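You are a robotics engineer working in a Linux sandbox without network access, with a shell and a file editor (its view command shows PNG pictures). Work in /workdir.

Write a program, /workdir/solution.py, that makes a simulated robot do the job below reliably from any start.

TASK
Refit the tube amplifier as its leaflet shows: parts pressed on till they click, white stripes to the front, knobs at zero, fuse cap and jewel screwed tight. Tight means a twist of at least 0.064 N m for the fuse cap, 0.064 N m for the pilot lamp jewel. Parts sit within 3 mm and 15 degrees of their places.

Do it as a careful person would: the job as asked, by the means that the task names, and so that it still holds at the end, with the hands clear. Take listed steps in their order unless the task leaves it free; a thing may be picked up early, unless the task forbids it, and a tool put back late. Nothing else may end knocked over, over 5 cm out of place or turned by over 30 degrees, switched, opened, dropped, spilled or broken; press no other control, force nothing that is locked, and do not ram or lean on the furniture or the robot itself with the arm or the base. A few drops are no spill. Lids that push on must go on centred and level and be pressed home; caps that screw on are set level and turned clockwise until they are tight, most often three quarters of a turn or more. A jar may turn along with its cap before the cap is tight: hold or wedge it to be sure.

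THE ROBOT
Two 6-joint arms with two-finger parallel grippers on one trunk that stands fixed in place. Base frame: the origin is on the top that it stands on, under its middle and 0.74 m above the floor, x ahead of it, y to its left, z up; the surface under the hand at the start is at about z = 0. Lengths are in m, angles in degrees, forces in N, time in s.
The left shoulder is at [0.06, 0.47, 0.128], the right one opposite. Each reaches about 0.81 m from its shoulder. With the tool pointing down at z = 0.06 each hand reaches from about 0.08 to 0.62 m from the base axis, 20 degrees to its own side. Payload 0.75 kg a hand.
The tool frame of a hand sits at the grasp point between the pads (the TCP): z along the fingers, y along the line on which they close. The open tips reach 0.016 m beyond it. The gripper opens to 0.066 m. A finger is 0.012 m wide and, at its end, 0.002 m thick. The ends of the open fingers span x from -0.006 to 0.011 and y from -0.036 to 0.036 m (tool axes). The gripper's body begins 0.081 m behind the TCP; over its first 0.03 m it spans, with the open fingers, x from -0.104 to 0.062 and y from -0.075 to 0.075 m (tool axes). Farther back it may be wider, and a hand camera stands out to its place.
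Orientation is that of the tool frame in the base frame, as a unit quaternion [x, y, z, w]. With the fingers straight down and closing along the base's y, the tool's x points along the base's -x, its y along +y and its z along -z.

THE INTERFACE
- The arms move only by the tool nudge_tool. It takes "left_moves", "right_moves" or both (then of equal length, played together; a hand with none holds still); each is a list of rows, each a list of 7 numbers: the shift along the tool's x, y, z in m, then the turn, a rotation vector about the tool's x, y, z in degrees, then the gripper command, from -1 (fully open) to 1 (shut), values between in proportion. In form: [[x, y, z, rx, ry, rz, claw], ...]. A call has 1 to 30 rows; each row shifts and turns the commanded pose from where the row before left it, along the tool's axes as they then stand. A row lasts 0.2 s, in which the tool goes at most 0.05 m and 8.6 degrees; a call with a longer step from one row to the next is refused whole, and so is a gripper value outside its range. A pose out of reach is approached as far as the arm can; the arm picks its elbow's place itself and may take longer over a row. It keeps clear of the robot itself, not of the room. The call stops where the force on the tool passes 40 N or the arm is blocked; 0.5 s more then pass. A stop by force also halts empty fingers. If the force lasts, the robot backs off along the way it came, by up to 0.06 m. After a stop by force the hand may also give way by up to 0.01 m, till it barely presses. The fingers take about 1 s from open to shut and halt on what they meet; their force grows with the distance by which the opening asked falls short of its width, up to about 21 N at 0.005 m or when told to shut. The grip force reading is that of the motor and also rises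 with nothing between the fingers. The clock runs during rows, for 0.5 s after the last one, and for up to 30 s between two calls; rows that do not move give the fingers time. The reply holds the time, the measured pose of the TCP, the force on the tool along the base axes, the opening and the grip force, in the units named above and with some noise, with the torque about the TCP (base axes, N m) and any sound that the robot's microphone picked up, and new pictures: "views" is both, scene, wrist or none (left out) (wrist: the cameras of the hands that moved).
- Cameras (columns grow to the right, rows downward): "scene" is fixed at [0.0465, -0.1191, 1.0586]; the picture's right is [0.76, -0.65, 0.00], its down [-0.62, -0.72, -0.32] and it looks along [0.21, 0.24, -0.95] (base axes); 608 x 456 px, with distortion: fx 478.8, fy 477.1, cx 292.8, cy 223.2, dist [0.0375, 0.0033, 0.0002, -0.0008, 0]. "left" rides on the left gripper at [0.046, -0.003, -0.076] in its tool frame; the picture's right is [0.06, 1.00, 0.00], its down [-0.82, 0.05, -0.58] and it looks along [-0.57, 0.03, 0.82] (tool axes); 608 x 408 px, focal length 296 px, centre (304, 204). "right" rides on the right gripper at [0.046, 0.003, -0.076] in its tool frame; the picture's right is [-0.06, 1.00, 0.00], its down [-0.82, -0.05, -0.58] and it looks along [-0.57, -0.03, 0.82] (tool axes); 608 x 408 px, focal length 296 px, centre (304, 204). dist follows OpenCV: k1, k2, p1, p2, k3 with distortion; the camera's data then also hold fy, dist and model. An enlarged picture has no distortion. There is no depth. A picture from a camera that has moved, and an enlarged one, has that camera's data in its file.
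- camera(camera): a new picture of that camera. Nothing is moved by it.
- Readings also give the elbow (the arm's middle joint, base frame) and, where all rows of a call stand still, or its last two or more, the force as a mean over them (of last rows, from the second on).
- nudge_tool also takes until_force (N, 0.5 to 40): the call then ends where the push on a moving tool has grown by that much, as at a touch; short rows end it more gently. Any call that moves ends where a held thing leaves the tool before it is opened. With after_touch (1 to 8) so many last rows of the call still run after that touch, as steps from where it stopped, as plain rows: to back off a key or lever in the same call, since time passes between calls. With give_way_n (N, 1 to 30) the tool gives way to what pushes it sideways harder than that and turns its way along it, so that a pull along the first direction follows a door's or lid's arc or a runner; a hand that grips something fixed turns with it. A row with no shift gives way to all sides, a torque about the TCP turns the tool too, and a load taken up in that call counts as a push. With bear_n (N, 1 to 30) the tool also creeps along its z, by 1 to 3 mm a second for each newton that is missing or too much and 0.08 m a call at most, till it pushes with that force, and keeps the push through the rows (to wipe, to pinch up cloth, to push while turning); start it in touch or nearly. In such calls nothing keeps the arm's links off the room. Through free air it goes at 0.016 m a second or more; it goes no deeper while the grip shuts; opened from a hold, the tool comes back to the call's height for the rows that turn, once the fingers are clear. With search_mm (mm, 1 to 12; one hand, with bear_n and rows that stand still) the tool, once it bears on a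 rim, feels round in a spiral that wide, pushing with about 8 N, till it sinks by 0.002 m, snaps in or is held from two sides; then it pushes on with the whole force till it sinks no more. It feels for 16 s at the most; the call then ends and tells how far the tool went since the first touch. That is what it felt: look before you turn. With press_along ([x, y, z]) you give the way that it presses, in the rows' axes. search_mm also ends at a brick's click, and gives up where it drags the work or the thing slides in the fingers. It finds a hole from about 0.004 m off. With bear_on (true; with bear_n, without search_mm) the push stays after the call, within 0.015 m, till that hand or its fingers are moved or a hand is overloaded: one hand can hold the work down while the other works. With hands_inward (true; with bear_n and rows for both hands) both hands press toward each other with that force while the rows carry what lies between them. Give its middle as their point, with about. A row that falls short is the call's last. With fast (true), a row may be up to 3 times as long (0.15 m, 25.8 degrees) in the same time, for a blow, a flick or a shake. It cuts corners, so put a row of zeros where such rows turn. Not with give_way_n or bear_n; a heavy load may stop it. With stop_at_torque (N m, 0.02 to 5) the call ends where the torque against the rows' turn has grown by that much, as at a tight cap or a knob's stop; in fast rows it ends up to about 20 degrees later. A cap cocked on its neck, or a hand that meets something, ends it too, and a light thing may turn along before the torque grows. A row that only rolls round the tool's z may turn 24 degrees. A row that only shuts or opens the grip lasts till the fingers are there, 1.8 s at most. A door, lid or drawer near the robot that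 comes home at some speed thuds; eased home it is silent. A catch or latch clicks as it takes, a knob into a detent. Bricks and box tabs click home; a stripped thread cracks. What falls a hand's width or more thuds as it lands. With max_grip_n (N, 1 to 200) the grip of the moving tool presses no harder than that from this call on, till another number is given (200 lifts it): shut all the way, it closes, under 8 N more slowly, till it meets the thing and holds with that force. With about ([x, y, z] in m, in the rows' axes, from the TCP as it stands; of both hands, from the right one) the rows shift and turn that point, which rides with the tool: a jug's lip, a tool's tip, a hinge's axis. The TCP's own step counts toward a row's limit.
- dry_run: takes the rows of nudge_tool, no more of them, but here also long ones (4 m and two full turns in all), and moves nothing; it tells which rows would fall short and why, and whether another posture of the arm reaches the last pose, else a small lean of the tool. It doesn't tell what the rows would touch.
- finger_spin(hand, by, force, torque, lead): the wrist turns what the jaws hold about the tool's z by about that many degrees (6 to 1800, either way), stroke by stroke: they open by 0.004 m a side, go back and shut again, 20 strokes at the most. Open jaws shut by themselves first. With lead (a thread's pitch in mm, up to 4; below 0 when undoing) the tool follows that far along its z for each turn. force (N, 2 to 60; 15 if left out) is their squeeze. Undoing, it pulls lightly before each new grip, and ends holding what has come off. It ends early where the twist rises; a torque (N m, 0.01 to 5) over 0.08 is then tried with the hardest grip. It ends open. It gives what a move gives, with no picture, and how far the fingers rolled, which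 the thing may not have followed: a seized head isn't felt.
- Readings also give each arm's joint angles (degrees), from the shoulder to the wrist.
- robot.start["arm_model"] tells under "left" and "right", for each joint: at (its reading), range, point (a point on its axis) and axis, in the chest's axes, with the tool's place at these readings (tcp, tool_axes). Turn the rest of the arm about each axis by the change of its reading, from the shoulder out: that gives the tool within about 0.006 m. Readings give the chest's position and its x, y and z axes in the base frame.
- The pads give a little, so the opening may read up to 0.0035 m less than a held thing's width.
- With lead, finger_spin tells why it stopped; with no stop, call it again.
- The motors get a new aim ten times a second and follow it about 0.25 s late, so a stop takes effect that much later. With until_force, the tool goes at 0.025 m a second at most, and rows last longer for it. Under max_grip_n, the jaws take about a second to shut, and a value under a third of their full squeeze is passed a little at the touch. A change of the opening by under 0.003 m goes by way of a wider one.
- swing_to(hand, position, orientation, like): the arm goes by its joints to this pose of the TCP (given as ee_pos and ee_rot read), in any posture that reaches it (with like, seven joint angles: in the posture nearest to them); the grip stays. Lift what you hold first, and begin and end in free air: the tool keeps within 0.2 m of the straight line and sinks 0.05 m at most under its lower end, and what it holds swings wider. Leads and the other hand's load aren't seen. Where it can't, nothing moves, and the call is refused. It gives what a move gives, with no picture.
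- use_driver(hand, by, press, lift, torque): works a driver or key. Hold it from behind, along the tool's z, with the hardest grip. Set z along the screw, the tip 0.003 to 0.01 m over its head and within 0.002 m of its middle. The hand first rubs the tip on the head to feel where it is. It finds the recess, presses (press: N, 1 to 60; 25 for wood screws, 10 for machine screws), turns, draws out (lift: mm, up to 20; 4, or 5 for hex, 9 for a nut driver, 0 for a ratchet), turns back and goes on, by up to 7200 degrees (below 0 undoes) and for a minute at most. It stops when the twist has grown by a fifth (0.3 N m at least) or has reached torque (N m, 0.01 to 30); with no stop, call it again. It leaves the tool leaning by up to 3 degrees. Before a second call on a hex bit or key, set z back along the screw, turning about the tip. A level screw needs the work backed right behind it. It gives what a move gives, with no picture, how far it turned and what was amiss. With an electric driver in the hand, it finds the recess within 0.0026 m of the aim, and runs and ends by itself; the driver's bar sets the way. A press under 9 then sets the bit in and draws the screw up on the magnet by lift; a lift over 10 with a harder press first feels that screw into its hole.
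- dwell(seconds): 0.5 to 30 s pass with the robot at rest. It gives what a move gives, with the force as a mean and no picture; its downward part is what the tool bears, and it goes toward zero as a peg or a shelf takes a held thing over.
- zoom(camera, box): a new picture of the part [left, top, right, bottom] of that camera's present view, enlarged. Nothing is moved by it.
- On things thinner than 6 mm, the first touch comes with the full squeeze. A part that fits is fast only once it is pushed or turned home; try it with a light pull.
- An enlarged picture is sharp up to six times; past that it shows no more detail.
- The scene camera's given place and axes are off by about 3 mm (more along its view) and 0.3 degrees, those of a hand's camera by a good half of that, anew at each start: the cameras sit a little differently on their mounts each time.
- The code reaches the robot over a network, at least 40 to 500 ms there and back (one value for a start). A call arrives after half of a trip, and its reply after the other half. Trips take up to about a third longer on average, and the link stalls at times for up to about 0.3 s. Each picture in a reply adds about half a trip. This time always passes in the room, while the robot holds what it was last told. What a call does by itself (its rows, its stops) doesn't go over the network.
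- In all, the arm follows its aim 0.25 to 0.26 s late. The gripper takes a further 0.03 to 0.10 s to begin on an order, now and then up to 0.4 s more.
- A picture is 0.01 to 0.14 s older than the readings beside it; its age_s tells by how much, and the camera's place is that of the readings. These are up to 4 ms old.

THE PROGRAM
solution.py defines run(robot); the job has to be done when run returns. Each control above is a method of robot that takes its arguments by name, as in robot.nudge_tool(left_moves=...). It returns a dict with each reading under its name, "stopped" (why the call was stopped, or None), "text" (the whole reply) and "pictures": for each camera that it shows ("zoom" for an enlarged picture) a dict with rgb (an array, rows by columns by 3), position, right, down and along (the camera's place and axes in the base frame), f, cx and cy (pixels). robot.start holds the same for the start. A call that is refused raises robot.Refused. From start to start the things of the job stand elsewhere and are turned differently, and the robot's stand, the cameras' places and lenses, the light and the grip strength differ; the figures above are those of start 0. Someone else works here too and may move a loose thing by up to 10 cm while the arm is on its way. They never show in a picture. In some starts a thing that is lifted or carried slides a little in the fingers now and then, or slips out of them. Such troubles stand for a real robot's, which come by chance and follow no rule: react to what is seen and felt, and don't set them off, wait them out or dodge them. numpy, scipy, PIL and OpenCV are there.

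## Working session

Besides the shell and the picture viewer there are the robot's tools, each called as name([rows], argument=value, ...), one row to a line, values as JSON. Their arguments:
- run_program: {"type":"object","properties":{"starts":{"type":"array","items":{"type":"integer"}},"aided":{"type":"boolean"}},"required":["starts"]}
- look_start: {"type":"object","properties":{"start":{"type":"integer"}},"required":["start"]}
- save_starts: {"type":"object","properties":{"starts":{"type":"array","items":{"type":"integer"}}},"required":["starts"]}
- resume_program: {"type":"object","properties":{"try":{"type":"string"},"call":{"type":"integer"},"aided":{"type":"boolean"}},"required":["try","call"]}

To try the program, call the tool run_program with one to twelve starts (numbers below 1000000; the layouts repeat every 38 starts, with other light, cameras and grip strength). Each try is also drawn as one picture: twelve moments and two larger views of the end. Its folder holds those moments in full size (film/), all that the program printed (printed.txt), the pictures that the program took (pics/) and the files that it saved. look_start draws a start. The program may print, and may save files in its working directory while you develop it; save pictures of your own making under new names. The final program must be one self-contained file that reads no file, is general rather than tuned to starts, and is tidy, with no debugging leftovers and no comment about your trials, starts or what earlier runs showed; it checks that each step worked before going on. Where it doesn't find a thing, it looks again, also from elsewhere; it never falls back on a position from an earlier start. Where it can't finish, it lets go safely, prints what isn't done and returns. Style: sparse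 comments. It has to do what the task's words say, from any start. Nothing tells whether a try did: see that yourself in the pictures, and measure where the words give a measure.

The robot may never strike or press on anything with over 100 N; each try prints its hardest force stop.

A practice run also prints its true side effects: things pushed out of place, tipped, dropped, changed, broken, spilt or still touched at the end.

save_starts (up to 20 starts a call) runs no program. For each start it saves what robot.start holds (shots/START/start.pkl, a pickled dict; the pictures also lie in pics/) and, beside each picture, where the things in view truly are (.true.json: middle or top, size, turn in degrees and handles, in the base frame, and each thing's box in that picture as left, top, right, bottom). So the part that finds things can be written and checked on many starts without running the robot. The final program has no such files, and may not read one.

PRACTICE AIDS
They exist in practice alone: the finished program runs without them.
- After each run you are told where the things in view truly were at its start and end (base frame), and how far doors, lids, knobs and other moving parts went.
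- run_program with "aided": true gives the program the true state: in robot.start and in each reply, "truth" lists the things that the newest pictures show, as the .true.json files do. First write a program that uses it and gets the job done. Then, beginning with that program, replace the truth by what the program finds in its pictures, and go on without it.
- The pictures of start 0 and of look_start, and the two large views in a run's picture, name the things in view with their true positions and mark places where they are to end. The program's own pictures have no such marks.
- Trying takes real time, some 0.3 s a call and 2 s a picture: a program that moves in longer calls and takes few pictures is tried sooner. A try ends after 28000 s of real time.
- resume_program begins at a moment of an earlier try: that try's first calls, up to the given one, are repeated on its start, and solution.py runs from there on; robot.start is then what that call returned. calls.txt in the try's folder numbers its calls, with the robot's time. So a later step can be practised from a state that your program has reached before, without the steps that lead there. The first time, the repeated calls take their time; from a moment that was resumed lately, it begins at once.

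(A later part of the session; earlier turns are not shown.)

run_program(starts=[275,277,283,284,287,288,289,290,291,292,293,294])

```text
start 275: the program ran to its end; ended at 1496 s after 904 calls; force stops 0; side effects: none; picture: runs/038_start275/film.png
truly, at the start (base frame, m): cartridge fuse middle [0.264, 0.237, 0.02], turned 101.0 degrees; power tube middle [0.402, 0.373, 0.057], turned -59.0 degrees; power tube middle [0.37, 0.258, 0.057], turned -114.0 degrees; rectifier tube middle [0.423, 0.269, 0.052], turned -29.0 degrees; filter capacitor middle [0.125, 0.085, 0.038], turned -109.0 degrees; filter capacitor middle [0.487, 0.031, 0.038], turned 90.0 degrees; preamp tube middle [0.359, 0.31, 0.042], turned -79.0 degrees; tube shield middle [0.45, -0.275, 0.032], turned 129.0 degrees; preamp tube middle [0.296, 0.351, 0.042], turned -39.0 degrees; tube shield middle [0.506, -0.097, 0.032], turned 158.0 degrees; preamp tube middle [0.317, 0.247, 0.042], turned 1.0 degrees; tube shield middle [0.551, -0.181, 0.032], turned 69.0 degrees; amplifier knob middle [0.136, -0.131, 0.01], turned -41.0 degrees; amplifier knob middle [0.252, -0.212, 0.01], turned 174.0 degrees; amplifier knob middle [0.332, -0.19, 0.01], turned -81.0 degrees; amplifier knob middle [0.24, -0.26, 0.01], turned -159.0 degrees
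truly, at the end (base frame, m): power tube middle [0.397, 0.067, 0.108], turned -90.0 degrees; power tube middle [0.397, 0.127, 0.108], turned -90.0 degrees; rectifier tube middle [0.397, 0.007, 0.103], turned -90.0 degrees; filter capacitor middle [0.329, -0.101, 0.095], turned -89.0 degrees; filter capacitor middle [0.329, -0.043, 0.095], turned -88.0 degrees; tube shield middle [0.331, 0.017, 0.089], turned -71.0 degrees; preamp tube middle [0.331, 0.127, 0.086], turned -90.0 degrees; tube shield middle [0.331, 0.072, 0.089], turned 85.0 degrees; tube shield middle [0.331, 0.127, 0.089], turned -56.0 degrees; amplifier knob middle [0.275, 0.14, 0.068], turned -89.0 degrees; amplifier knob middle [0.275, 0.058, 0.068], turned -90.0 degrees; amplifier knob middle [0.275, 0.099, 0.068], turned -90.0 degrees; amplifier knob middle [0.275, -0.024, 0.068], turned -90.0 degrees; amplifier knob middle [0.275, 0.017, 0.068], turned -89.0 degrees; fuse cap middle [0.273, -0.11, 0.081], turned 136.0 degrees; pilot lamp jewel middle [0.273, -0.068, 0.074], turned -25.0 degrees

start 277: the program ran to its end; ended at 1655 s after 973 calls; force stops 0; side effects: none; picture: runs/038_start277/film.png
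truly, at the start (base frame, m): cartridge fuse middle [0.306, 0.235, 0.02], turned 88.0 degrees; power tube middle [0.472, 0.335, 0.057], turned -72.0 degrees; power tube middle [0.414, 0.231, 0.057], turned -127.0 degrees; rectifier tube middle [0.468, 0.229, 0.052], turned -42.0 degrees; filter capacitor middle [0.177, 0.311, 0.038], turned -105.0 degrees; filter capacitor middle [0.333, 0.419, 0.038], turned -46.0 degrees; preamp tube middle [0.416, 0.284, 0.042], turned -92.0 degrees; tube shield middle [0.151, -0.186, 0.032], turned -177.0 degrees; preamp tube middle [0.364, 0.339, 0.042], turned -52.0 degrees; tube shield middle [0.486, 0.056, 0.032], turned -76.0 degrees; preamp tube middle [0.36, 0.233, 0.042], turned -12.0 degrees; tube shield middle [0.209, -0.138, 0.032], turned -146.0 degrees; amplifier knob middle [0.171, -0.053, 0.01], turned -124.0 degrees; amplifier knob middle [0.203, -0.212, 0.01], turned -43.0 degrees; amplifier knob middle [0.219, -0.057, 0.01], turned -2.0 degrees; amplifier knob middle [0.264, -0.239, 0.01], turned -138.0 degrees
truly, at the end (base frame, m): power tube middle [0.397, 0.067, 0.108], turned -90.0 degrees; power tube middle [0.397, 0.127, 0.108], turned -90.0 degrees; rectifier tube middle [0.397, 0.007, 0.103], turned -95.0 degrees; filter capacitor middle [0.329, -0.043, 0.095], turned -90.0 degrees; filter capacitor middle [0.329, -0.101, 0.095], turned -89.0 degrees; tube shield middle [0.331, 0.017, 0.089], turned 165.0 degrees; tube shield middle [0.331, 0.072, 0.089], turned -67.0 degrees; tube shield middle [0.331, 0.127, 0.089], turned -149.0 degrees; amplifier knob middle [0.275, 0.14, 0.068], turned -90.0 degrees; amplifier knob middle [0.275, 0.058, 0.068], turned -89.0 degrees; amplifier knob middle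 [0.275, -0.024, 0.068], turned -90.0 degrees; amplifier knob middle [0.275, 0.017, 0.068], turned -91.0 degrees; amplifier knob middle [0.275, 0.099, 0.068], turned -89.0 degrees; fuse cap middle [0.273, -0.11, 0.081], turned 148.0 degrees; pilot lamp jewel middle [0.273, -0.068, 0.074], turned -9.0 degrees; service case middle [0.321, -0.46, 0.017], turned -90.0 degrees

start 283: the program ran to its end; ended at 1955 s after 1188 calls; force stops 0; side effects: none; picture: runs/038_start283/film.png
truly, at the start (base frame, m): cartridge fuse middle [0.285, 0.272, 0.02], turned 90.0 degrees; power tube middle [0.447, 0.377, 0.057], turned -70.0 degrees; power tube middle [0.393, 0.271, 0.057], turned -125.0 degrees; rectifier tube middle [0.447, 0.271, 0.052], turned -40.0 degrees; filter capacitor middle [0.501, 0.103, 0.038], turned -125.0 degrees; filter capacitor middle [0.084, 0.205, 0.038], turned 85.0 degrees; preamp tube middle [0.393, 0.324, 0.042], turned -90.0 degrees; tube shield middle [0.142, -0.002, 0.032], turned -93.0 degrees; preamp tube middle [0.339, 0.377, 0.042], turned -50.0 degrees; tube shield middle [0.497, -0.054, 0.032], turned 152.0 degrees; preamp tube middle [0.339, 0.271, 0.042], turned -10.0 degrees; tube shield middle [0.495, -0.175, 0.032], turned -170.0 degrees; amplifier knob middle [0.202, -0.134, 0.01], turned 140.0 degrees; amplifier knob middle [0.224, -0.215, 0.01], turned -76.0 degrees; amplifier knob middle [0.287, -0.177, 0.01], turned 36.0 degrees; amplifier knob middle [0.305, -0.221, 0.01], turned 89.0 degrees
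truly, at the end (base frame, m): power tube middle [0.397, 0.067, 0.108], turned -88.0 degrees; power tube middle [0.397, 0.127, 0.108], turned -89.0 degrees; rectifier tube middle [0.397, 0.007, 0.103], turned -90.0 degrees; filter capacitor middle [0.329, -0.043, 0.095], turned -90.0 degrees; filter capacitor middle [0.329, -0.101, 0.095], turned -88.0 degrees; tube shield middle [0.331, 0.017, 0.089], turned -5.0 degrees; tube shield middle [0.331, 0.127, 0.089], turned 132.0 degrees; tube shield middle [0.331, 0.072, 0.089], turned -46.0 degrees; amplifier knob middle [0.275, 0.058, 0.068], turned -90.0 degrees; amplifier knob middle [0.275, 0.14, 0.068], turned -89.0 degrees; amplifier knob middle [0.275, 0.017, 0.068], turned -90.0 degrees; amplifier knob middle [0.275, 0.099, 0.068], turned -90.0 degrees; amplifier knob middle [0.275, -0.024, 0.068], turned -90.0 degrees; fuse cap middle [0.273, -0.11, 0.081], turned 20.0 degrees; pilot lamp jewel middle [0.273, -0.068, 0.074], turned -38.0 degrees; service case middle [0.321, -0.46, 0.017], turned -90.0 degrees

start 284: the program ran to its end; ended at 4623 s after 2860 calls; force stops 0; side effects: none; picture: runs/038_start284/film.png
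truly, at the start (base frame, m): cartridge fuse middle [0.229, 0.24, 0.02], turned 112.0 degrees; power tube middle [0.338, 0.399, 0.057], turned -48.0 degrees; power tube middle [0.328, 0.281, 0.057], turned -103.0 degrees; rectifier tube middle [0.378, 0.301, 0.052], turned -18.0 degrees; filter capacitor middle [0.572, 0.398, 0.038], turned -54.0 degrees; filter capacitor middle [0.5, 0.342, 0.038], turned 84.0 degrees; preamp tube middle [0.308, 0.33, 0.042], turned -68.0 degrees; tube shield middle [0.491, -0.26, 0.032], turned 55.0 degrees; preamp tube middle [0.238, 0.358, 0.042], turned -28.0 degrees; tube shield middle [0.479, 0.068, 0.032], turned -152.0 degrees; preamp tube middle [0.278, 0.26, 0.042], turned 12.0 degrees; tube shield middle [0.538, -0.181, 0.032], turned -176.0 degrees; amplifier knob middle [0.205, -0.071, 0.01], turned -146.0 degrees; amplifier knob middle [0.275, -0.234, 0.01], turned 64.0 degrees; amplifier knob middle [0.327, -0.198, 0.01], turned 105.0 degrees; amplifier knob middle [0.214, -0.247, 0.01], turned -116.0 degrees
truly, at the end (base frame, m): power tube middle [0.397, 0.067, 0.108], turned -90.0 degrees; power tube middle [0.397, 0.127, 0.108], turned -87.0 degrees; rectifier tube middle [0.397, 0.007, 0.103], turned -92.0 degrees; filter capacitor middle [0.329, -0.101, 0.095], turned -91.0 degrees; filter capacitor middle [0.329, -0.043, 0.095], turned -89.0 degrees; tube shield middle [0.331, 0.072, 0.089], turned -148.0 degrees; tube shield middle [0.331, 0.017, 0.089], turned -161.0 degrees; tube shield middle [0.331, 0.127, 0.089], turned -57.0 degrees; amplifier knob middle [0.275, 0.14, 0.068], turned -92.0 degrees; amplifier knob middle [0.275, 0.058, 0.068], turned -90.0 degrees; amplifier knob middle [0.275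, 0.017, 0.068], turned -90.0 degrees; amplifier knob middle [0.275, -0.024, 0.068], turned -90.0 degrees; amplifier knob middle [0.275, 0.099, 0.068], turned -90.0 degrees; pilot bulb middle [0.173, -0.144, 0.014], turned -175.0 degrees; fuse cap middle [0.13, -0.203, 0.014], turned -176.0 degrees; pilot lamp jewel middle [0.458, -0.187, 0.015], turned -104.0 degrees
not done: bulb 1: the bulb does not go in
not done: jewel 1: the bulb is not in
not done: cap 1: something is in the way

start 287: the program ran to its end; ended at 1633 s after 891 calls; force stops 0; side effects: none; picture: runs/038_start287/film.png
truly, at the start (base frame, m): cartridge fuse middle [0.326, 0.226, 0.02], turned 90.0 degrees; power tube middle [0.487, 0.333, 0.057], turned -70.0 degrees; power tube middle [0.434, 0.227, 0.057], turned -125.0 degrees; rectifier tube middle [0.488, 0.227, 0.052], turned -40.0 degrees; filter capacitor middle [0.188, 0.148, 0.038], turned -152.0 degrees; filter capacitor middle [0.149, 0.275, 0.038], turned -138.0 degrees; preamp tube middle [0.433, 0.28, 0.042], turned -90.0 degrees; tube shield middle [0.504, -0.259, 0.032], turned -155.0 degrees; preamp tube middle [0.379, 0.333, 0.042], turned -50.0 degrees; tube shield middle [0.502, 0.119, 0.032], turned -69.0 degrees; preamp tube middle [0.38, 0.227, 0.042], turned -10.0 degrees; tube shield middle [0.503, 0.018, 0.032], turned 136.0 degrees; amplifier knob middle [0.16, -0.125, 0.01], turned -119.0 degrees; amplifier knob middle [0.234, -0.235, 0.01], turned -39.0 degrees; amplifier knob middle [0.323, -0.187, 0.01], turned 6.0 degrees; amplifier knob middle [0.209, -0.15, 0.01], turned -143.0 degrees
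truly, at the end (base frame, m): power tube middle [0.397, 0.067, 0.108], turned -88.0 degrees; power tube middle [0.397, 0.127, 0.108], turned -87.0 degrees; rectifier tube middle [0.397, 0.007, 0.103], turned -91.0 degrees; filter capacitor middle [0.329, -0.101, 0.095], turned -91.0 degrees; filter capacitor middle [0.329, -0.043, 0.095], turned -88.0 degrees; tube shield middle [0.331, 0.127, 0.089], turned -5.0 degrees; tube shield middle [0.331, 0.017, 0.089], turned -85.0 degrees; tube shield middle [0.331, 0.072, 0.089], turned 120.0 degrees; amplifier knob middle [0.275, 0.14, 0.068], turned -90.0 degrees; amplifier knob middle [0.275, 0.058, 0.068], turned -90.0 degrees; amplifier knob middle [0.275, 0.017, 0.068], turned -90.0 degrees; amplifier knob middle [0.275, 0.099, 0.068], turned -90.0 degrees; amplifier knob middle [0.275, -0.024, 0.068], turned -90.0 degrees; fuse cap middle [0.273, -0.11, 0.081], turned 47.0 degrees; pilot lamp jewel middle [0.273, -0.068, 0.074], turned -27.0 degrees; service case middle [0.321, -0.46, 0.017], turned -90.0 degrees

start 288: the program ran to its end; ended at 2294 s after 1374 calls; force stops 0; side effects: none; picture: runs/038_start288/film.png
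truly, at the start (base frame, m): power tube middle [0.447, 0.328, 0.057], turned -69.0 degrees; power tube middle [0.395, 0.221, 0.057], turned -124.0 degrees; rectifier tube middle [0.449, 0.222, 0.052], turned -39.0 degrees; filter capacitor middle [0.116, 0.154, 0.038], turned -169.0 degrees; filter capacitor middle [0.154, 0.223, 0.038], turned -29.0 degrees; preamp tube middle [0.394, 0.274, 0.042], turned -89.0 degrees; tube shield middle [0.499, -0.092, 0.032], turned -76.0 degrees; preamp tube middle [0.339, 0.326, 0.042], turned -49.0 degrees; tube shield middle [0.487, -0.002, 0.032], turned 72.0 degrees; preamp tube middle [0.341, 0.22, 0.042], turned -9.0 degrees; tube shield middle [0.636, -0.168, 0.032], turned 40.0 degrees; amplifier knob middle [0.21, -0.071, 0.01], turned -120.0 degrees; amplifier knob middle [0.151, -0.163, 0.01], turned -42.0 degrees; amplifier knob middle [0.271, -0.167, 0.01], turned -15.0 degrees; amplifier knob middle [0.437, -0.261, 0.01], turned -86.0 degrees; amplifier knob middle [0.315, -0.178, 0.01], turned -66.0 degrees
truly, at the end (base frame, m): power tube middle [0.397, 0.067, 0.108], turned -89.0 degrees; power tube middle [0.397, 0.127, 0.108], turned -84.0 degrees; rectifier tube middle [0.397, 0.007, 0.103], turned -91.0 degrees; filter capacitor middle [0.329, -0.101, 0.095], turned -89.0 degrees; filter capacitor middle [0.329, -0.043, 0.095], turned -89.0 degrees; tube shield middle [0.331, 0.017, 0.089], turned 7.0 degrees; tube shield middle [0.331, 0.072, 0.089], turned 178.0 degrees; tube shield middle [0.331, 0.127, 0.089], turned 21.0 degrees; amplifier knob middle [0.275, 0.14, 0.068], turned -90.0 degrees; amplifier knob middle [0.275, 0.099, 0.068], turned -90.0 degrees; amplifier knob middle [0.275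, 0.017, 0.068], turned -89.0 degrees; amplifier knob middle [0.275, -0.024, 0.068], turned -89.0 degrees; amplifier knob middle [0.275, 0.058, 0.068], turned -90.0 degrees; fuse cap middle [0.273, -0.11, 0.081], turned -32.0 degrees; pilot lamp jewel middle [0.273, -0.068, 0.074], turned -136.0 degrees; service case middle [0.321, -0.46, 0.017], turned -90.0 degrees

start 289: the program ran to its end; ended at 2103 s after 1059 calls; force stops 0; side effects: none; picture: runs/038_start289/film.png
truly, at the start (base frame, m): cartridge fuse middle [0.3, 0.234, 0.02], turned 93.0 degrees; power tube middle [0.456, 0.349, 0.057], turned -67.0 degrees; power tube middle [0.408, 0.24, 0.057], turned -122.0 degrees; rectifier tube middle [0.462, 0.244, 0.052], turned -37.0 degrees; filter capacitor middle [0.483, 0.065, 0.038], turned 60.0 degrees; filter capacitor middle [0.305, 0.446, 0.038], turned -73.0 degrees; preamp tube middle [0.405, 0.293, 0.042], turned -87.0 degrees; tube shield middle [0.438, -0.25, 0.032], turned -35.0 degrees; preamp tube middle [0.348, 0.343, 0.042], turned -47.0 degrees; tube shield middle [0.506, -0.193, 0.032], turned -13.0 degrees; preamp tube middle [0.354, 0.237, 0.042], turned -7.0 degrees; tube shield middle [0.498, -0.104, 0.032], turned -5.0 degrees; amplifier knob middle [0.149, -0.13, 0.01], turned 91.0 degrees; amplifier knob middle [0.233, -0.258, 0.01], turned -50.0 degrees; amplifier knob middle [0.211, -0.112, 0.01], turned -31.0 degrees; amplifier knob middle [0.248, -0.193, 0.01], turned -106.0 degrees
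truly, at the end (base frame, m): power tube middle [0.397, 0.067, 0.108], turned -90.0 degrees; power tube middle [0.397, 0.127, 0.108], turned -90.0 degrees; rectifier tube middle [0.397, 0.007, 0.103], turned -92.0 degrees; filter capacitor middle [0.329, -0.043, 0.095], turned -88.0 degrees; filter capacitor middle [0.329, -0.101, 0.095], turned -89.0 degrees; tube shield middle [0.331, 0.072, 0.089], turned 21.0 degrees; tube shield middle [0.331, 0.017, 0.089], turned 49.0 degrees; tube shield middle [0.331, 0.127, 0.089], turned -112.0 degrees; amplifier knob middle [0.275, 0.14, 0.068], turned -90.0 degrees; amplifier knob middle [0.275, -0.024, 0.068], turned -90.0 degrees; amplifier knob middle [0.275, 0.017, 0.068], turned -90.0 degrees; amplifier knob middle [0.275, 0.099, 0.068], turned -95.0 degrees; amplifier knob middle [0.275, 0.058, 0.068], turned -89.0 degrees; fuse cap middle [0.273, -0.11, 0.081], turned 151.0 degrees; pilot lamp jewel middle [0.273, -0.068, 0.074], turned 68.0 degrees; service case middle [0.321, -0.46, 0.017], turned -90.0 degrees

start 290: the program ran to its end; ended at 1775 s after 1039 calls; force stops 0; side effects: none; picture: runs/038_start290/film.png
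truly, at the start (base frame, m): cartridge fuse middle [0.302, 0.219, 0.02], turned 73.0 degrees; power tube middle [0.488, 0.272, 0.057], turned -87.0 degrees; power tube middle [0.405, 0.187, 0.057], turned -142.0 degrees; rectifier tube middle [0.457, 0.171, 0.052], turned -57.0 degrees; filter capacitor middle [0.131, 0.129, 0.038], turned -50.0 degrees; filter capacitor middle [0.091, 0.23, 0.038], turned 106.0 degrees; preamp tube middle [0.421, 0.237, 0.042], turned -107.0 degrees; tube shield middle [0.496, -0.188, 0.032], turned -68.0 degrees; preamp tube middle [0.385, 0.304, 0.042], turned -67.0 degrees; tube shield middle [0.444, -0.307, 0.032], turned -93.0 degrees; preamp tube middle [0.354, 0.203, 0.042], turned -27.0 degrees; tube shield middle [0.499, -0.268, 0.032], turned 19.0 degrees; amplifier knob middle [0.21, -0.25, 0.01], turned -129.0 degrees; amplifier knob middle [0.157, -0.218, 0.01], turned 145.0 degrees; amplifier knob middle [0.294, -0.221, 0.01], turned -41.0 degrees; amplifier knob middle [0.215, -0.296, 0.01], turned -116.0 degrees
truly, at the end (base frame, m): power tube middle [0.397, 0.017, 0.108], turned -89.0 degrees; power tube middle [0.397, 0.077, 0.108], turned -89.0 degrees; rectifier tube middle [0.397, -0.043, 0.103], turned -90.0 degrees; filter capacitor middle [0.329, -0.151, 0.095], turned -89.0 degrees; filter capacitor middle [0.329, -0.093, 0.095], turned -93.0 degrees; tube shield middle [0.331, 0.022, 0.089], turned -136.0 degrees; tube shield middle [0.331, 0.077, 0.089], turned -8.0 degrees; tube shield middle [0.331, -0.033, 0.089], turned 134.0 degrees; amplifier knob middle [0.275, 0.008, 0.068], turned -90.0 degrees; amplifier knob middle [0.275, 0.09, 0.068], turned -91.0 degrees; amplifier knob middle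 [0.275, -0.033, 0.068], turned -90.0 degrees; amplifier knob middle [0.275, -0.074, 0.068], turned -92.0 degrees; amplifier knob middle [0.275, 0.049, 0.068], turned -90.0 degrees; fuse cap middle [0.273, -0.16, 0.081], turned 35.0 degrees; pilot lamp jewel middle [0.273, -0.118, 0.074], turned -45.0 degrees; service case middle [0.321, -0.51, 0.017], turned -90.0 degrees

start 291: the program ran to its end; ended at 2269 s after 1268 calls; force stops 0; side effects: none; picture: runs/038_start291/film.png
truly, at the start (base frame, m): power tube middle [0.473, 0.338, 0.057], turned -84.0 degrees; power tube middle [0.395, 0.248, 0.057], turned -139.0 degrees; rectifier tube middle [0.448, 0.235, 0.052], turned -54.0 degrees; filter capacitor middle [0.489, 0.004, 0.038], turned 136.0 degrees; filter capacitor middle [0.104, 0.06, 0.038], turned -9.0 degrees; preamp tube middle [0.408, 0.3, 0.042], turned -104.0 degrees; tube shield middle [0.548, -0.137, 0.032], turned 62.0 degrees; preamp tube middle [0.369, 0.364, 0.042], turned -64.0 degrees; tube shield middle [0.491, 0.169, 0.032], turned 172.0 degrees; preamp tube middle [0.343, 0.261, 0.042], turned -24.0 degrees; tube shield middle [0.2, -0.205, 0.032], turned 136.0 degrees; amplifier knob middle [0.198, -0.145, 0.01], turned 167.0 degrees; amplifier knob middle [0.282, -0.226, 0.01], turned -79.0 degrees; amplifier knob middle [0.268, -0.179, 0.01], turned -14.0 degrees; amplifier knob middle [0.339, -0.241, 0.01], turned -137.0 degrees; amplifier knob middle [0.431, -0.168, 0.01], turned -82.0 degrees
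truly, at the end (base frame, m): power tube middle [0.397, 0.067, 0.108], turned -90.0 degrees; power tube middle [0.397, 0.127, 0.108], turned -90.0 degrees; rectifier tube middle [0.397, 0.007, 0.103], turned -92.0 degrees; filter capacitor middle [0.329, -0.043, 0.095], turned -89.0 degrees; filter capacitor middle [0.329, -0.101, 0.095], turned -91.0 degrees; tube shield middle [0.331, 0.127, 0.089], turned 30.0 degrees; tube shield middle [0.331, 0.017, 0.089], turned -151.0 degrees; tube shield middle [0.331, 0.072, 0.089], turned 162.0 degrees; amplifier knob middle [0.275, 0.017, 0.068], turned -90.0 degrees; amplifier knob middle [0.275, 0.14, 0.068], turned -89.0 degrees; amplifier knob middle [0.275, 0.099, 0.068], turned -90.0 degrees; amplifier knob middle [0.275, 0.058, 0.068], turned -90.0 degrees; amplifier knob middle [0.275, -0.024, 0.068], turned -90.0 degrees; fuse cap middle [0.273, -0.11, 0.081], turned -138.0 degrees; pilot lamp jewel middle [0.273, -0.068, 0.074], turned -23.0 degrees; service case middle [0.321, -0.46, 0.017], turned -90.0 degrees

start 292: the program ran to its end; ended at 1676 s after 965 calls; force stops 0; side effects: none; picture: runs/038_start292/film.png
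truly, at the start (base frame, m): power tube middle [0.372, 0.365, 0.057], turned -74.0 degrees; power tube middle [0.31, 0.263, 0.057], turned -129.0 degrees; rectifier tube middle [0.364, 0.259, 0.052], turned -44.0 degrees; filter capacitor middle [0.485, -0.056, 0.038], turned -54.0 degrees; filter capacitor middle [0.512, 0.124, 0.038], turned -162.0 degrees; preamp tube middle [0.314, 0.316, 0.042], turned -94.0 degrees; tube shield middle [0.165, -0.038, 0.032], turned 79.0 degrees; preamp tube middle [0.264, 0.373, 0.042], turned -54.0 degrees; tube shield middle [0.552, -0.165, 0.032], turned -166.0 degrees; preamp tube middle [0.256, 0.267, 0.042], turned -14.0 degrees; tube shield middle [0.498, -0.207, 0.032], turned 42.0 degrees; amplifier knob middle [0.186, -0.093, 0.01], turned 50.0 degrees; amplifier knob middle [0.166, -0.175, 0.01], turned -87.0 degrees; amplifier knob middle [0.276, -0.193, 0.01], turned -14.0 degrees; amplifier knob middle [0.389, -0.177, 0.01], turned 172.0 degrees; pilot bulb middle [0.463, 0.098, 0.014], turned -57.0 degrees
truly, at the end (base frame, m): power tube middle [0.397, 0.067, 0.108], turned -89.0 degrees; power tube middle [0.397, 0.127, 0.108], turned -90.0 degrees; rectifier tube middle [0.397, 0.007, 0.103], turned -90.0 degrees; filter capacitor middle [0.329, -0.101, 0.095], turned -90.0 degrees; filter capacitor middle [0.329, -0.043, 0.095], turned -89.0 degrees; tube shield middle [0.331, 0.017, 0.089], turned 94.0 degrees; tube shield middle [0.331, 0.127, 0.089], turned -94.0 degrees; preamp tube middle [0.331, 0.017, 0.086], turned -20.0 degrees; tube shield middle [0.331, 0.072, 0.089], turned 134.0 degrees; amplifier knob middle [0.275, 0.14, 0.068], turned -89.0 degrees; amplifier knob middle [0.275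, 0.099, 0.068], turned -90.0 degrees; amplifier knob middle [0.275, 0.058, 0.068], turned -90.0 degrees; amplifier knob middle [0.275, -0.024, 0.068], turned -90.0 degrees; amplifier knob middle [0.275, 0.017, 0.068], turned -90.0 degrees; fuse cap middle [0.273, -0.11, 0.081], turned 140.0 degrees; pilot lamp jewel middle [0.273, -0.068, 0.074], turned -108.0 degrees

start 293: the program ran to its end; ended at 1558 s after 878 calls; force stops 0; side effects: none; picture: runs/038_start293/film.png
truly, at the start (base frame, m): power tube middle [0.446, 0.386, 0.057], turned -71.0 degrees; power tube middle [0.39, 0.281, 0.057], turned -126.0 degrees; rectifier tube middle [0.444, 0.28, 0.052], turned -41.0 degrees; filter capacitor middle [0.18, 0.202, 0.038], turned -161.0 degrees; filter capacitor middle [0.453, 0.493, 0.038], turned 66.0 degrees; preamp tube middle [0.391, 0.334, 0.042], turned -91.0 degrees; tube shield middle [0.463, -0.225, 0.032], turned -117.0 degrees; preamp tube middle [0.338, 0.388, 0.042], turned -51.0 degrees; tube shield middle [0.504, -0.126, 0.032], turned -137.0 degrees; preamp tube middle [0.336, 0.282, 0.042], turned -11.0 degrees; tube shield middle [0.493, 0.032, 0.032], turned -150.0 degrees; amplifier knob middle [0.189, -0.004, 0.01], turned -150.0 degrees; amplifier knob middle [0.177, -0.206, 0.01], turned -160.0 degrees; amplifier knob middle [0.272, -0.123, 0.01], turned -45.0 degrees; amplifier knob middle [0.204, -0.075, 0.01], turned -90.0 degrees; amplifier knob middle [0.351, -0.113, 0.01], turned -77.0 degrees
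truly, at the end (base frame, m): power tube middle [0.397, 0.117, 0.108], turned -90.0 degrees; power tube middle [0.397, 0.177, 0.108], turned -89.0 degrees; rectifier tube middle [0.397, 0.057, 0.103], turned -91.0 degrees; filter capacitor middle [0.329, 0.007, 0.095], turned -89.0 degrees; filter capacitor middle [0.329, -0.051, 0.095], turned -90.0 degrees; tube shield middle [0.331, 0.122, 0.089], turned 3.0 degrees; tube shield middle [0.331, 0.177, 0.089], turned -53.0 degrees; tube shield middle [0.331, 0.067, 0.089], turned -139.0 degrees; amplifier knob middle [0.275, 0.19, 0.068], turned -90.0 degrees; amplifier knob middle [0.275, 0.067, 0.068], turned -90.0 degrees; amplifier knob middle [0.275, 0.108, 0.068], turned -90.0 degrees; amplifier knob middle [0.275, 0.149, 0.068], turned -90.0 degrees; amplifier knob middle [0.275, 0.026, 0.068], turned -90.0 degrees; fuse cap middle [0.273, -0.06, 0.081], turned 80.0 degrees; pilot lamp jewel middle [0.273, -0.018, 0.074], turned 168.0 degrees; service case middle [0.321, -0.41, 0.017], turned -90.0 degrees

start 294: the program ran to its end; ended at 2122 s after 1081 calls; force stops 0; side effects: none; picture: runs/038_start294/film.png
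truly, at the start (base frame, m): cartridge fuse middle [0.307, 0.215, 0.02], turned 88.0 degrees; power tube middle [0.473, 0.316, 0.057], turned -72.0 degrees; power tube middle [0.415, 0.211, 0.057], turned -127.0 degrees; rectifier tube middle [0.469, 0.21, 0.052], turned -42.0 degrees; filter capacitor middle [0.181, 0.205, 0.038], turned -160.0 degrees; filter capacitor middle [0.216, 0.367, 0.038], turned 117.0 degrees; preamp tube middle [0.417, 0.264, 0.042], turned -92.0 degrees; tube shield middle [0.532, -0.2, 0.032], turned 137.0 degrees; preamp tube middle [0.365, 0.319, 0.042], turned -52.0 degrees; tube shield middle [0.484, 0.039, 0.032], turned -104.0 degrees; preamp tube middle [0.361, 0.213, 0.042], turned -12.0 degrees; tube shield middle [0.522, -0.264, 0.032], turned -64.0 degrees; amplifier knob middle [0.235, -0.166, 0.01], turned -2.0 degrees; amplifier knob middle [0.248, -0.233, 0.01], turned 95.0 degrees; amplifier knob middle [0.279, -0.189, 0.01], turned -56.0 degrees; amplifier knob middle [0.255, -0.275, 0.01], turned -92.0 degrees
truly, at the end (base frame, m): power tube middle [0.397, 0.067, 0.108], turned -90.0 degrees; power tube middle [0.397, 0.127, 0.108], turned -88.0 degrees; rectifier tube middle [0.397, 0.007, 0.103], turned -92.0 degrees; filter capacitor middle [0.329, -0.043, 0.095], turned -89.0 degrees; filter capacitor middle [0.329, -0.101, 0.095], turned -90.0 degrees; tube shield middle [0.331, 0.017, 0.089], turned 117.0 degrees; tube shield middle [0.331, 0.127, 0.089], turned -38.0 degrees; tube shield middle [0.331, 0.072, 0.089], turned -48.0 degrees; amplifier knob middle [0.275, 0.017, 0.068], turned -90.0 degrees; amplifier knob middle [0.275, 0.14, 0.068], turned -91.0 degrees; amplifier knob middle [0.275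, 0.058, 0.068], turned -89.0 degrees; amplifier knob middle [0.275, -0.024, 0.068], turned -90.0 degrees; amplifier knob middle [0.275, 0.099, 0.068], turned -90.0 degrees; fuse cap middle [0.273, -0.11, 0.081], turned -61.0 degrees; pilot lamp jewel middle [0.273, -0.068, 0.074], turned 91.0 degrees; service case middle [0.321, -0.46, 0.017], turned -90.0 degrees
```

```bash
cd /workdir; cmp solution.py final_038.py && echo same; for d in runs/038_start*; do echo $d $(cat $d/printed.txt | head -3); done; ls runs/038_start284/film; ls runs/038_start284/pics | wc -l
```

```text
same
runs/038_start275
runs/038_start277
runs/038_start283
runs/038_start284 not done: bulb 1: the bulb does not go in not done: jewel 1: the bulb is not in not done: cap 1: something is in the way
runs/038_start287
runs/038_start288
runs/038_start289
runs/038_start290
runs/038_start291
runs/038_start292
runs/038_start293
runs/038_start294
00_0s.png
01_96s.png
02_233s.png
03_445s.png
04_845s.png
05_1155s.png
06_1581s.png
07_2160s.png
08_2946s.png
09_3439s.png
10_4013s.png
11_4623s.png
1342
```

View /workdir/runs/038_start284/film.png

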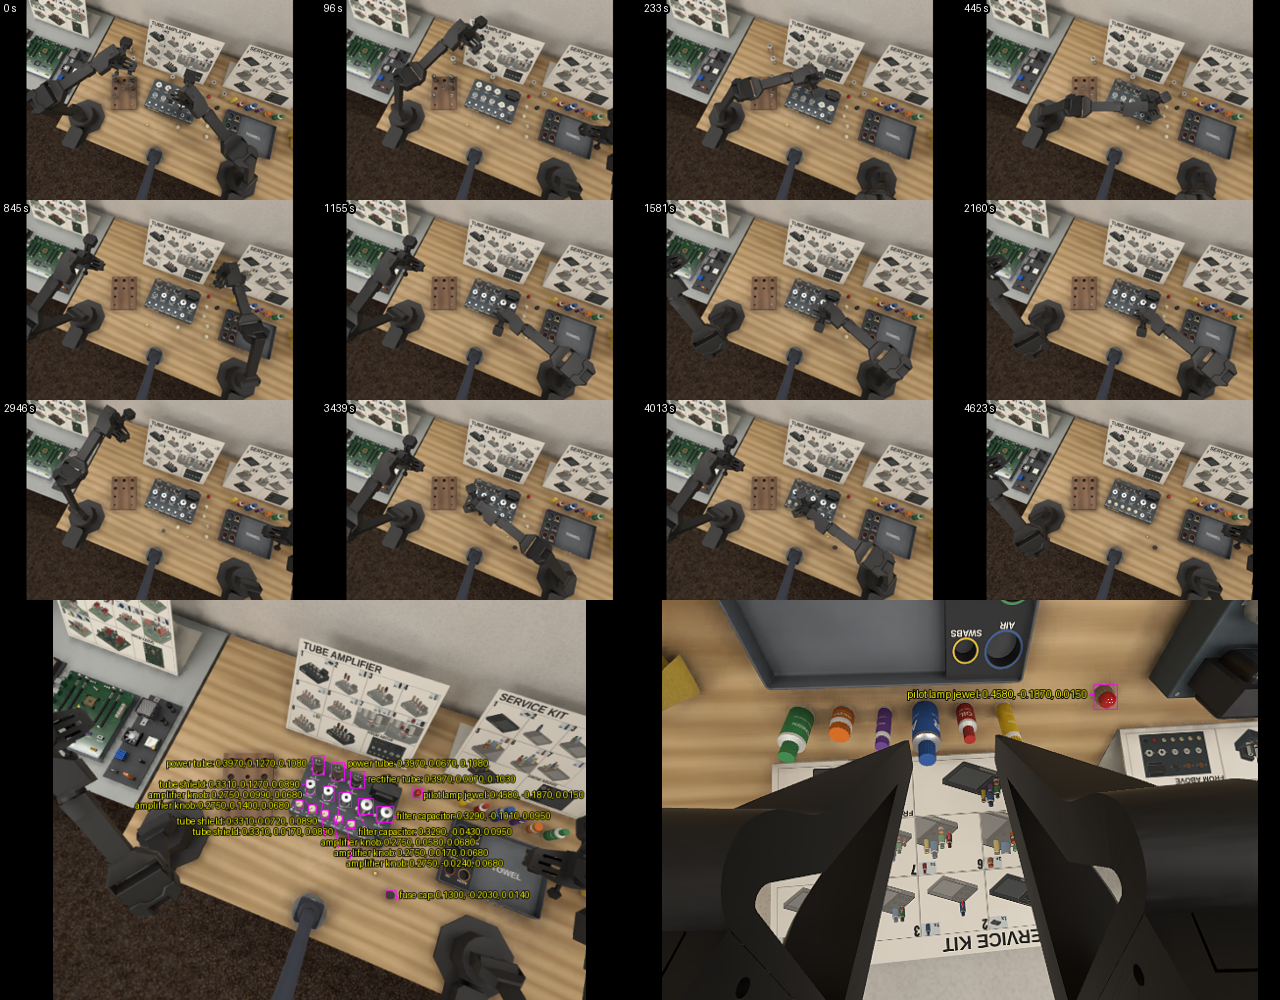

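```bash
cd /workdir && cmp solution.py final_038.py && echo same && wc -l solution.py && python -m py_compile solution.py && echo compiles; grep -nE "open\(|pickle|np\.load|imread|imwrite|truth|\.save\(" solution.py | head; echo ---; grep -nE "#" solution.py | head -60; echo ---; ls runs/038_start284; cat runs/038_start284/printed.txt; wc -l runs/038_start284/calls.txt
```

```text
same
2092 solution.py
compiles
1006:    def open(self, opening):
1658:            self.arm.open(opening)
1677:        arm.open(min(move.opening, arm.width))
1694:        arm.open(opening)
1705:            arm.open(opening)
1744:        arm.open(part.spec.width + room)
1836:        arm.open(.018 if part.kind == 'shield' else .002)
1953:        self.arm.open(self.load.spec.width + .007)
---
93:# ---------------------------------------------------------------- arm geometry
138:# Sections of a finger (mm): height above the TCP, span along x, thickness.
163:# ---------------------------------------------------------------- pictures
242:# ---------------------------------------------------------------- the chassis and its print
376:# ---------------------------------------------------------------- shapes of the parts
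378:# Colours as logarithms of the ratio to the bench's red, green and blue.
558:# Radius and height (mm) of the ends of a part's stripe, its width, and whether it is lighter or darker (0: either).
590:# ---------------------------------------------------------------- searching the bench
595:# Seen from above: height (mm) of a part's rings, their radii and how the colour inside differs from that outside.
598:# Height (mm), radius and colour of the parts that show as a patch.
600:# Ranges of brightness, warmth and greenness against the bench's.
760:# ---------------------------------------------------------------- the arms
762:# Unknowns of an arm: joint offsets, turn and shift of its camera, sag of the joints under weight.
1016:# Yaw and pitch of the hand, distance and slant of its camera, and the point of the deck that it looks at.
1149:# ---------------------------------------------------------------- what stands where
1153:# Height of the hold and its depth beyond the TCP, width there, heights of the socket's rim and of the seated foot.
1170:# Height of what shows best of a part that is mostly clear glass.
1431:# ---------------------------------------------------------------- choosing how to hold a part
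1435:# The cost of standing a part on the bench on the way, and of fitting it with the hand leaning by 10 degrees.
1461:    if q is None or q[0] > rad(84) and arm.sign * T[1, 3] > -.05:  # the arm would cross the trunk
1582:# ---------------------------------------------------------------- the job
1584:# Parts that go over another one: that part, and the height at which they meet their own socket.
1700:        if part.lying and arm.force[2] > 8:  # the fingertips are on the bench
---
calls.txt
film
film.png
pics
printed.txt
solution.py
not done: bulb 1: the bulb does not go in
not done: jewel 1: the bulb is not in
not done: cap 1: something is in the way
2860 runs/038_start284/calls.txt
```

```bash
cd /workdir && for d in runs/038_start*; do echo "== $d"; ls $d | tr '\n' ' '; echo; cat $d/printed.txt | head -8; grep -ciE "left the tool|leaves|slip|thud|lost" $d/calls.txt; done; head -20 runs/038_start284/calls.txt | cut -c1-220
```

```text
== runs/038_start275
calls.txt film film.png pics printed.txt solution.py 
0
== runs/038_start277
calls.txt film film.png pics printed.txt solution.py 
0
== runs/038_start283
calls.txt film film.png pics printed.txt solution.py 
0
== runs/038_start284
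calls.txt film film.png pics printed.txt solution.py 
not done: bulb 1: the bulb does not go in
not done: jewel 1: the bulb is not in
not done: cap 1: something is in the way
0
== runs/038_start287
calls.txt film film.png pics printed.txt solution.py 
0
== runs/038_start288
calls.txt film film.png pics printed.txt solution.py 
0
== runs/038_start289
calls.txt film film.png pics printed.txt solution.py 
0
== runs/038_start290
calls.txt film film.png pics printed.txt solution.py 
0
== runs/038_start291
calls.txt film film.png pics printed.txt solution.py 
0
== runs/038_start292
calls.txt film film.png pics printed.txt solution.py 
0
== runs/038_start293
calls.txt film film.png pics printed.txt solution.py 
0
== runs/038_start294
calls.txt film film.png pics printed.txt solution.py 
0
1 1.7 s nudge_tool
2 5.0 s nudge_tool
3 9.0 s nudge_tool
4 9.2 s camera
5 13.3 s nudge_tool
6 13.4 s camera
7 16.8 s nudge_tool
8 16.9 s camera
9 20.5 s nudge_tool
10 20.6 s camera
11 25.2 s nudge_tool
12 25.4 s camera
13 28.9 s nudge_tool
14 29.0 s camera
15 33.8 s nudge_tool
16 34.0 s camera
17 38.2 s nudge_tool
18 38.3 s camera
19 41.7 s nudge_tool
20 45.7 s nudge_tool
```

```bash
cd /workdir && ls runs/038_start284/pics | grep -v json | awk 'NR%12==1' | tr '\n' ' '; echo; f=$(ls runs/038_start284/pics/*.json | sed -n 200p); echo $f; cat $f | cut -c1-900; echo; ls runs/038_start284/film; grep -nE "^class |^    def |^def " solution.py | sed -n '/Job/,$p'
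```

```text
000_left.png 029_right.png 059_left.png 089_right.png 1068_zoom.png 112_zoom.png 1162_left.png 1188_right.png 1203_zoom.png 1242_zoom.png 135_zoom.png 1413_left.png 1439_right.png 1459_zoom.png 1488_right.png 1612_zoom.png 1715_zoom.png 1760_left.png 1785_right.png 1804_zoom.png 1828_right.png 1865_left.png 1890_right.png 1905_zoom.png 1940_zoom.png 1974_left.png 1997_right.png 2010_zoom.png 2042_zoom.png 2112_right.png 2212_zoom.png 2273_left.png 2298_right.png 2318_zoom.png 2344_zoom.png 2406_zoom.png 251_zoom.png 2577_left.png 2602_right.png 2621_zoom.png 2649_zoom.png 2709_zoom.png 2792_zoom.png 2857_left.png 2882_right.png 2902_zoom.png 2919_zoom.png 333_zoom.png 417_zoom.png 508_zoom.png 587_left.png 690_zoom.png 835_left.png 861_right.png 885_zoom.png 897_zoom.png 
runs/038_start284/pics/1749_left.json
{"position": [0.0473, 0.3836, 0.3366], "right": [-0.0214, 0.9998, 0.0006], "down": [0.8583, 0.018, 0.5128], "along": [0.5127, 0.0114, -0.8585], "f": 296.0, "cx": 304.0, "cy": 204.0, "age_s": 0.139}

00_0s.png
01_96s.png
02_233s.png
03_445s.png
04_845s.png
05_1155s.png
06_1581s.png
07_2160s.png
08_2946s.png
09_3439s.png
10_4013s.png
11_4623s.png
1592:class Job:
1593:    def __init__(self, robot):
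1598:    def survey(self):
1604:    def park(self, successor=None):
1609:    def travel(self, T):
1640:    def closeup(self, part, P):
1644:    def over(part, H):
1649:    def examine(self, part, H, opening):
1673:    def take(self, move):
1692:    def grasp(self, part, H, opening):
1711:    def holding(self):
1714:    def held_view(self):
1719:    def refit(self, views):
1737:    def foot(self):
1740:    def release(self, P, place=None, room=.009):
1748:    def set_down(self, P):
1758:    def set_aside(self):
1765:    def seen(self, seat):
1770:    def present(self, seat):
1787:    def hover(self, S, above, within):
1792:    def plunges(self, S, rim, depth, count=14):
1812:    def loosened(self):
1818:    def press(self, tip, height, since, most=15):
1832:    def tap(self, part, S, R, since):
1845:    def mend(self):
1864:    def press_again(self, part):
1871:    def pull_off(self, part):
1876:    def plug(self, seat, k):
1884:    def check_pointer(self, part):
1891:    def drop_in(self, seat, k):
1900:    def slide_over(self, seat):
1908:    def all_fast(self):
1912:    def sleeve(self, seat, k):
1932:    def roll_range(self, T):
1944:    def lean_back(self, middle):
1957:    def wind(self, middle, half, most):
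1980:    def screw(self, seat, k):
2006:    def clear_hand(self):
2028:    def fit_part(self, kind, k):
2061:def persist(action):
2072:def run(robot):
```

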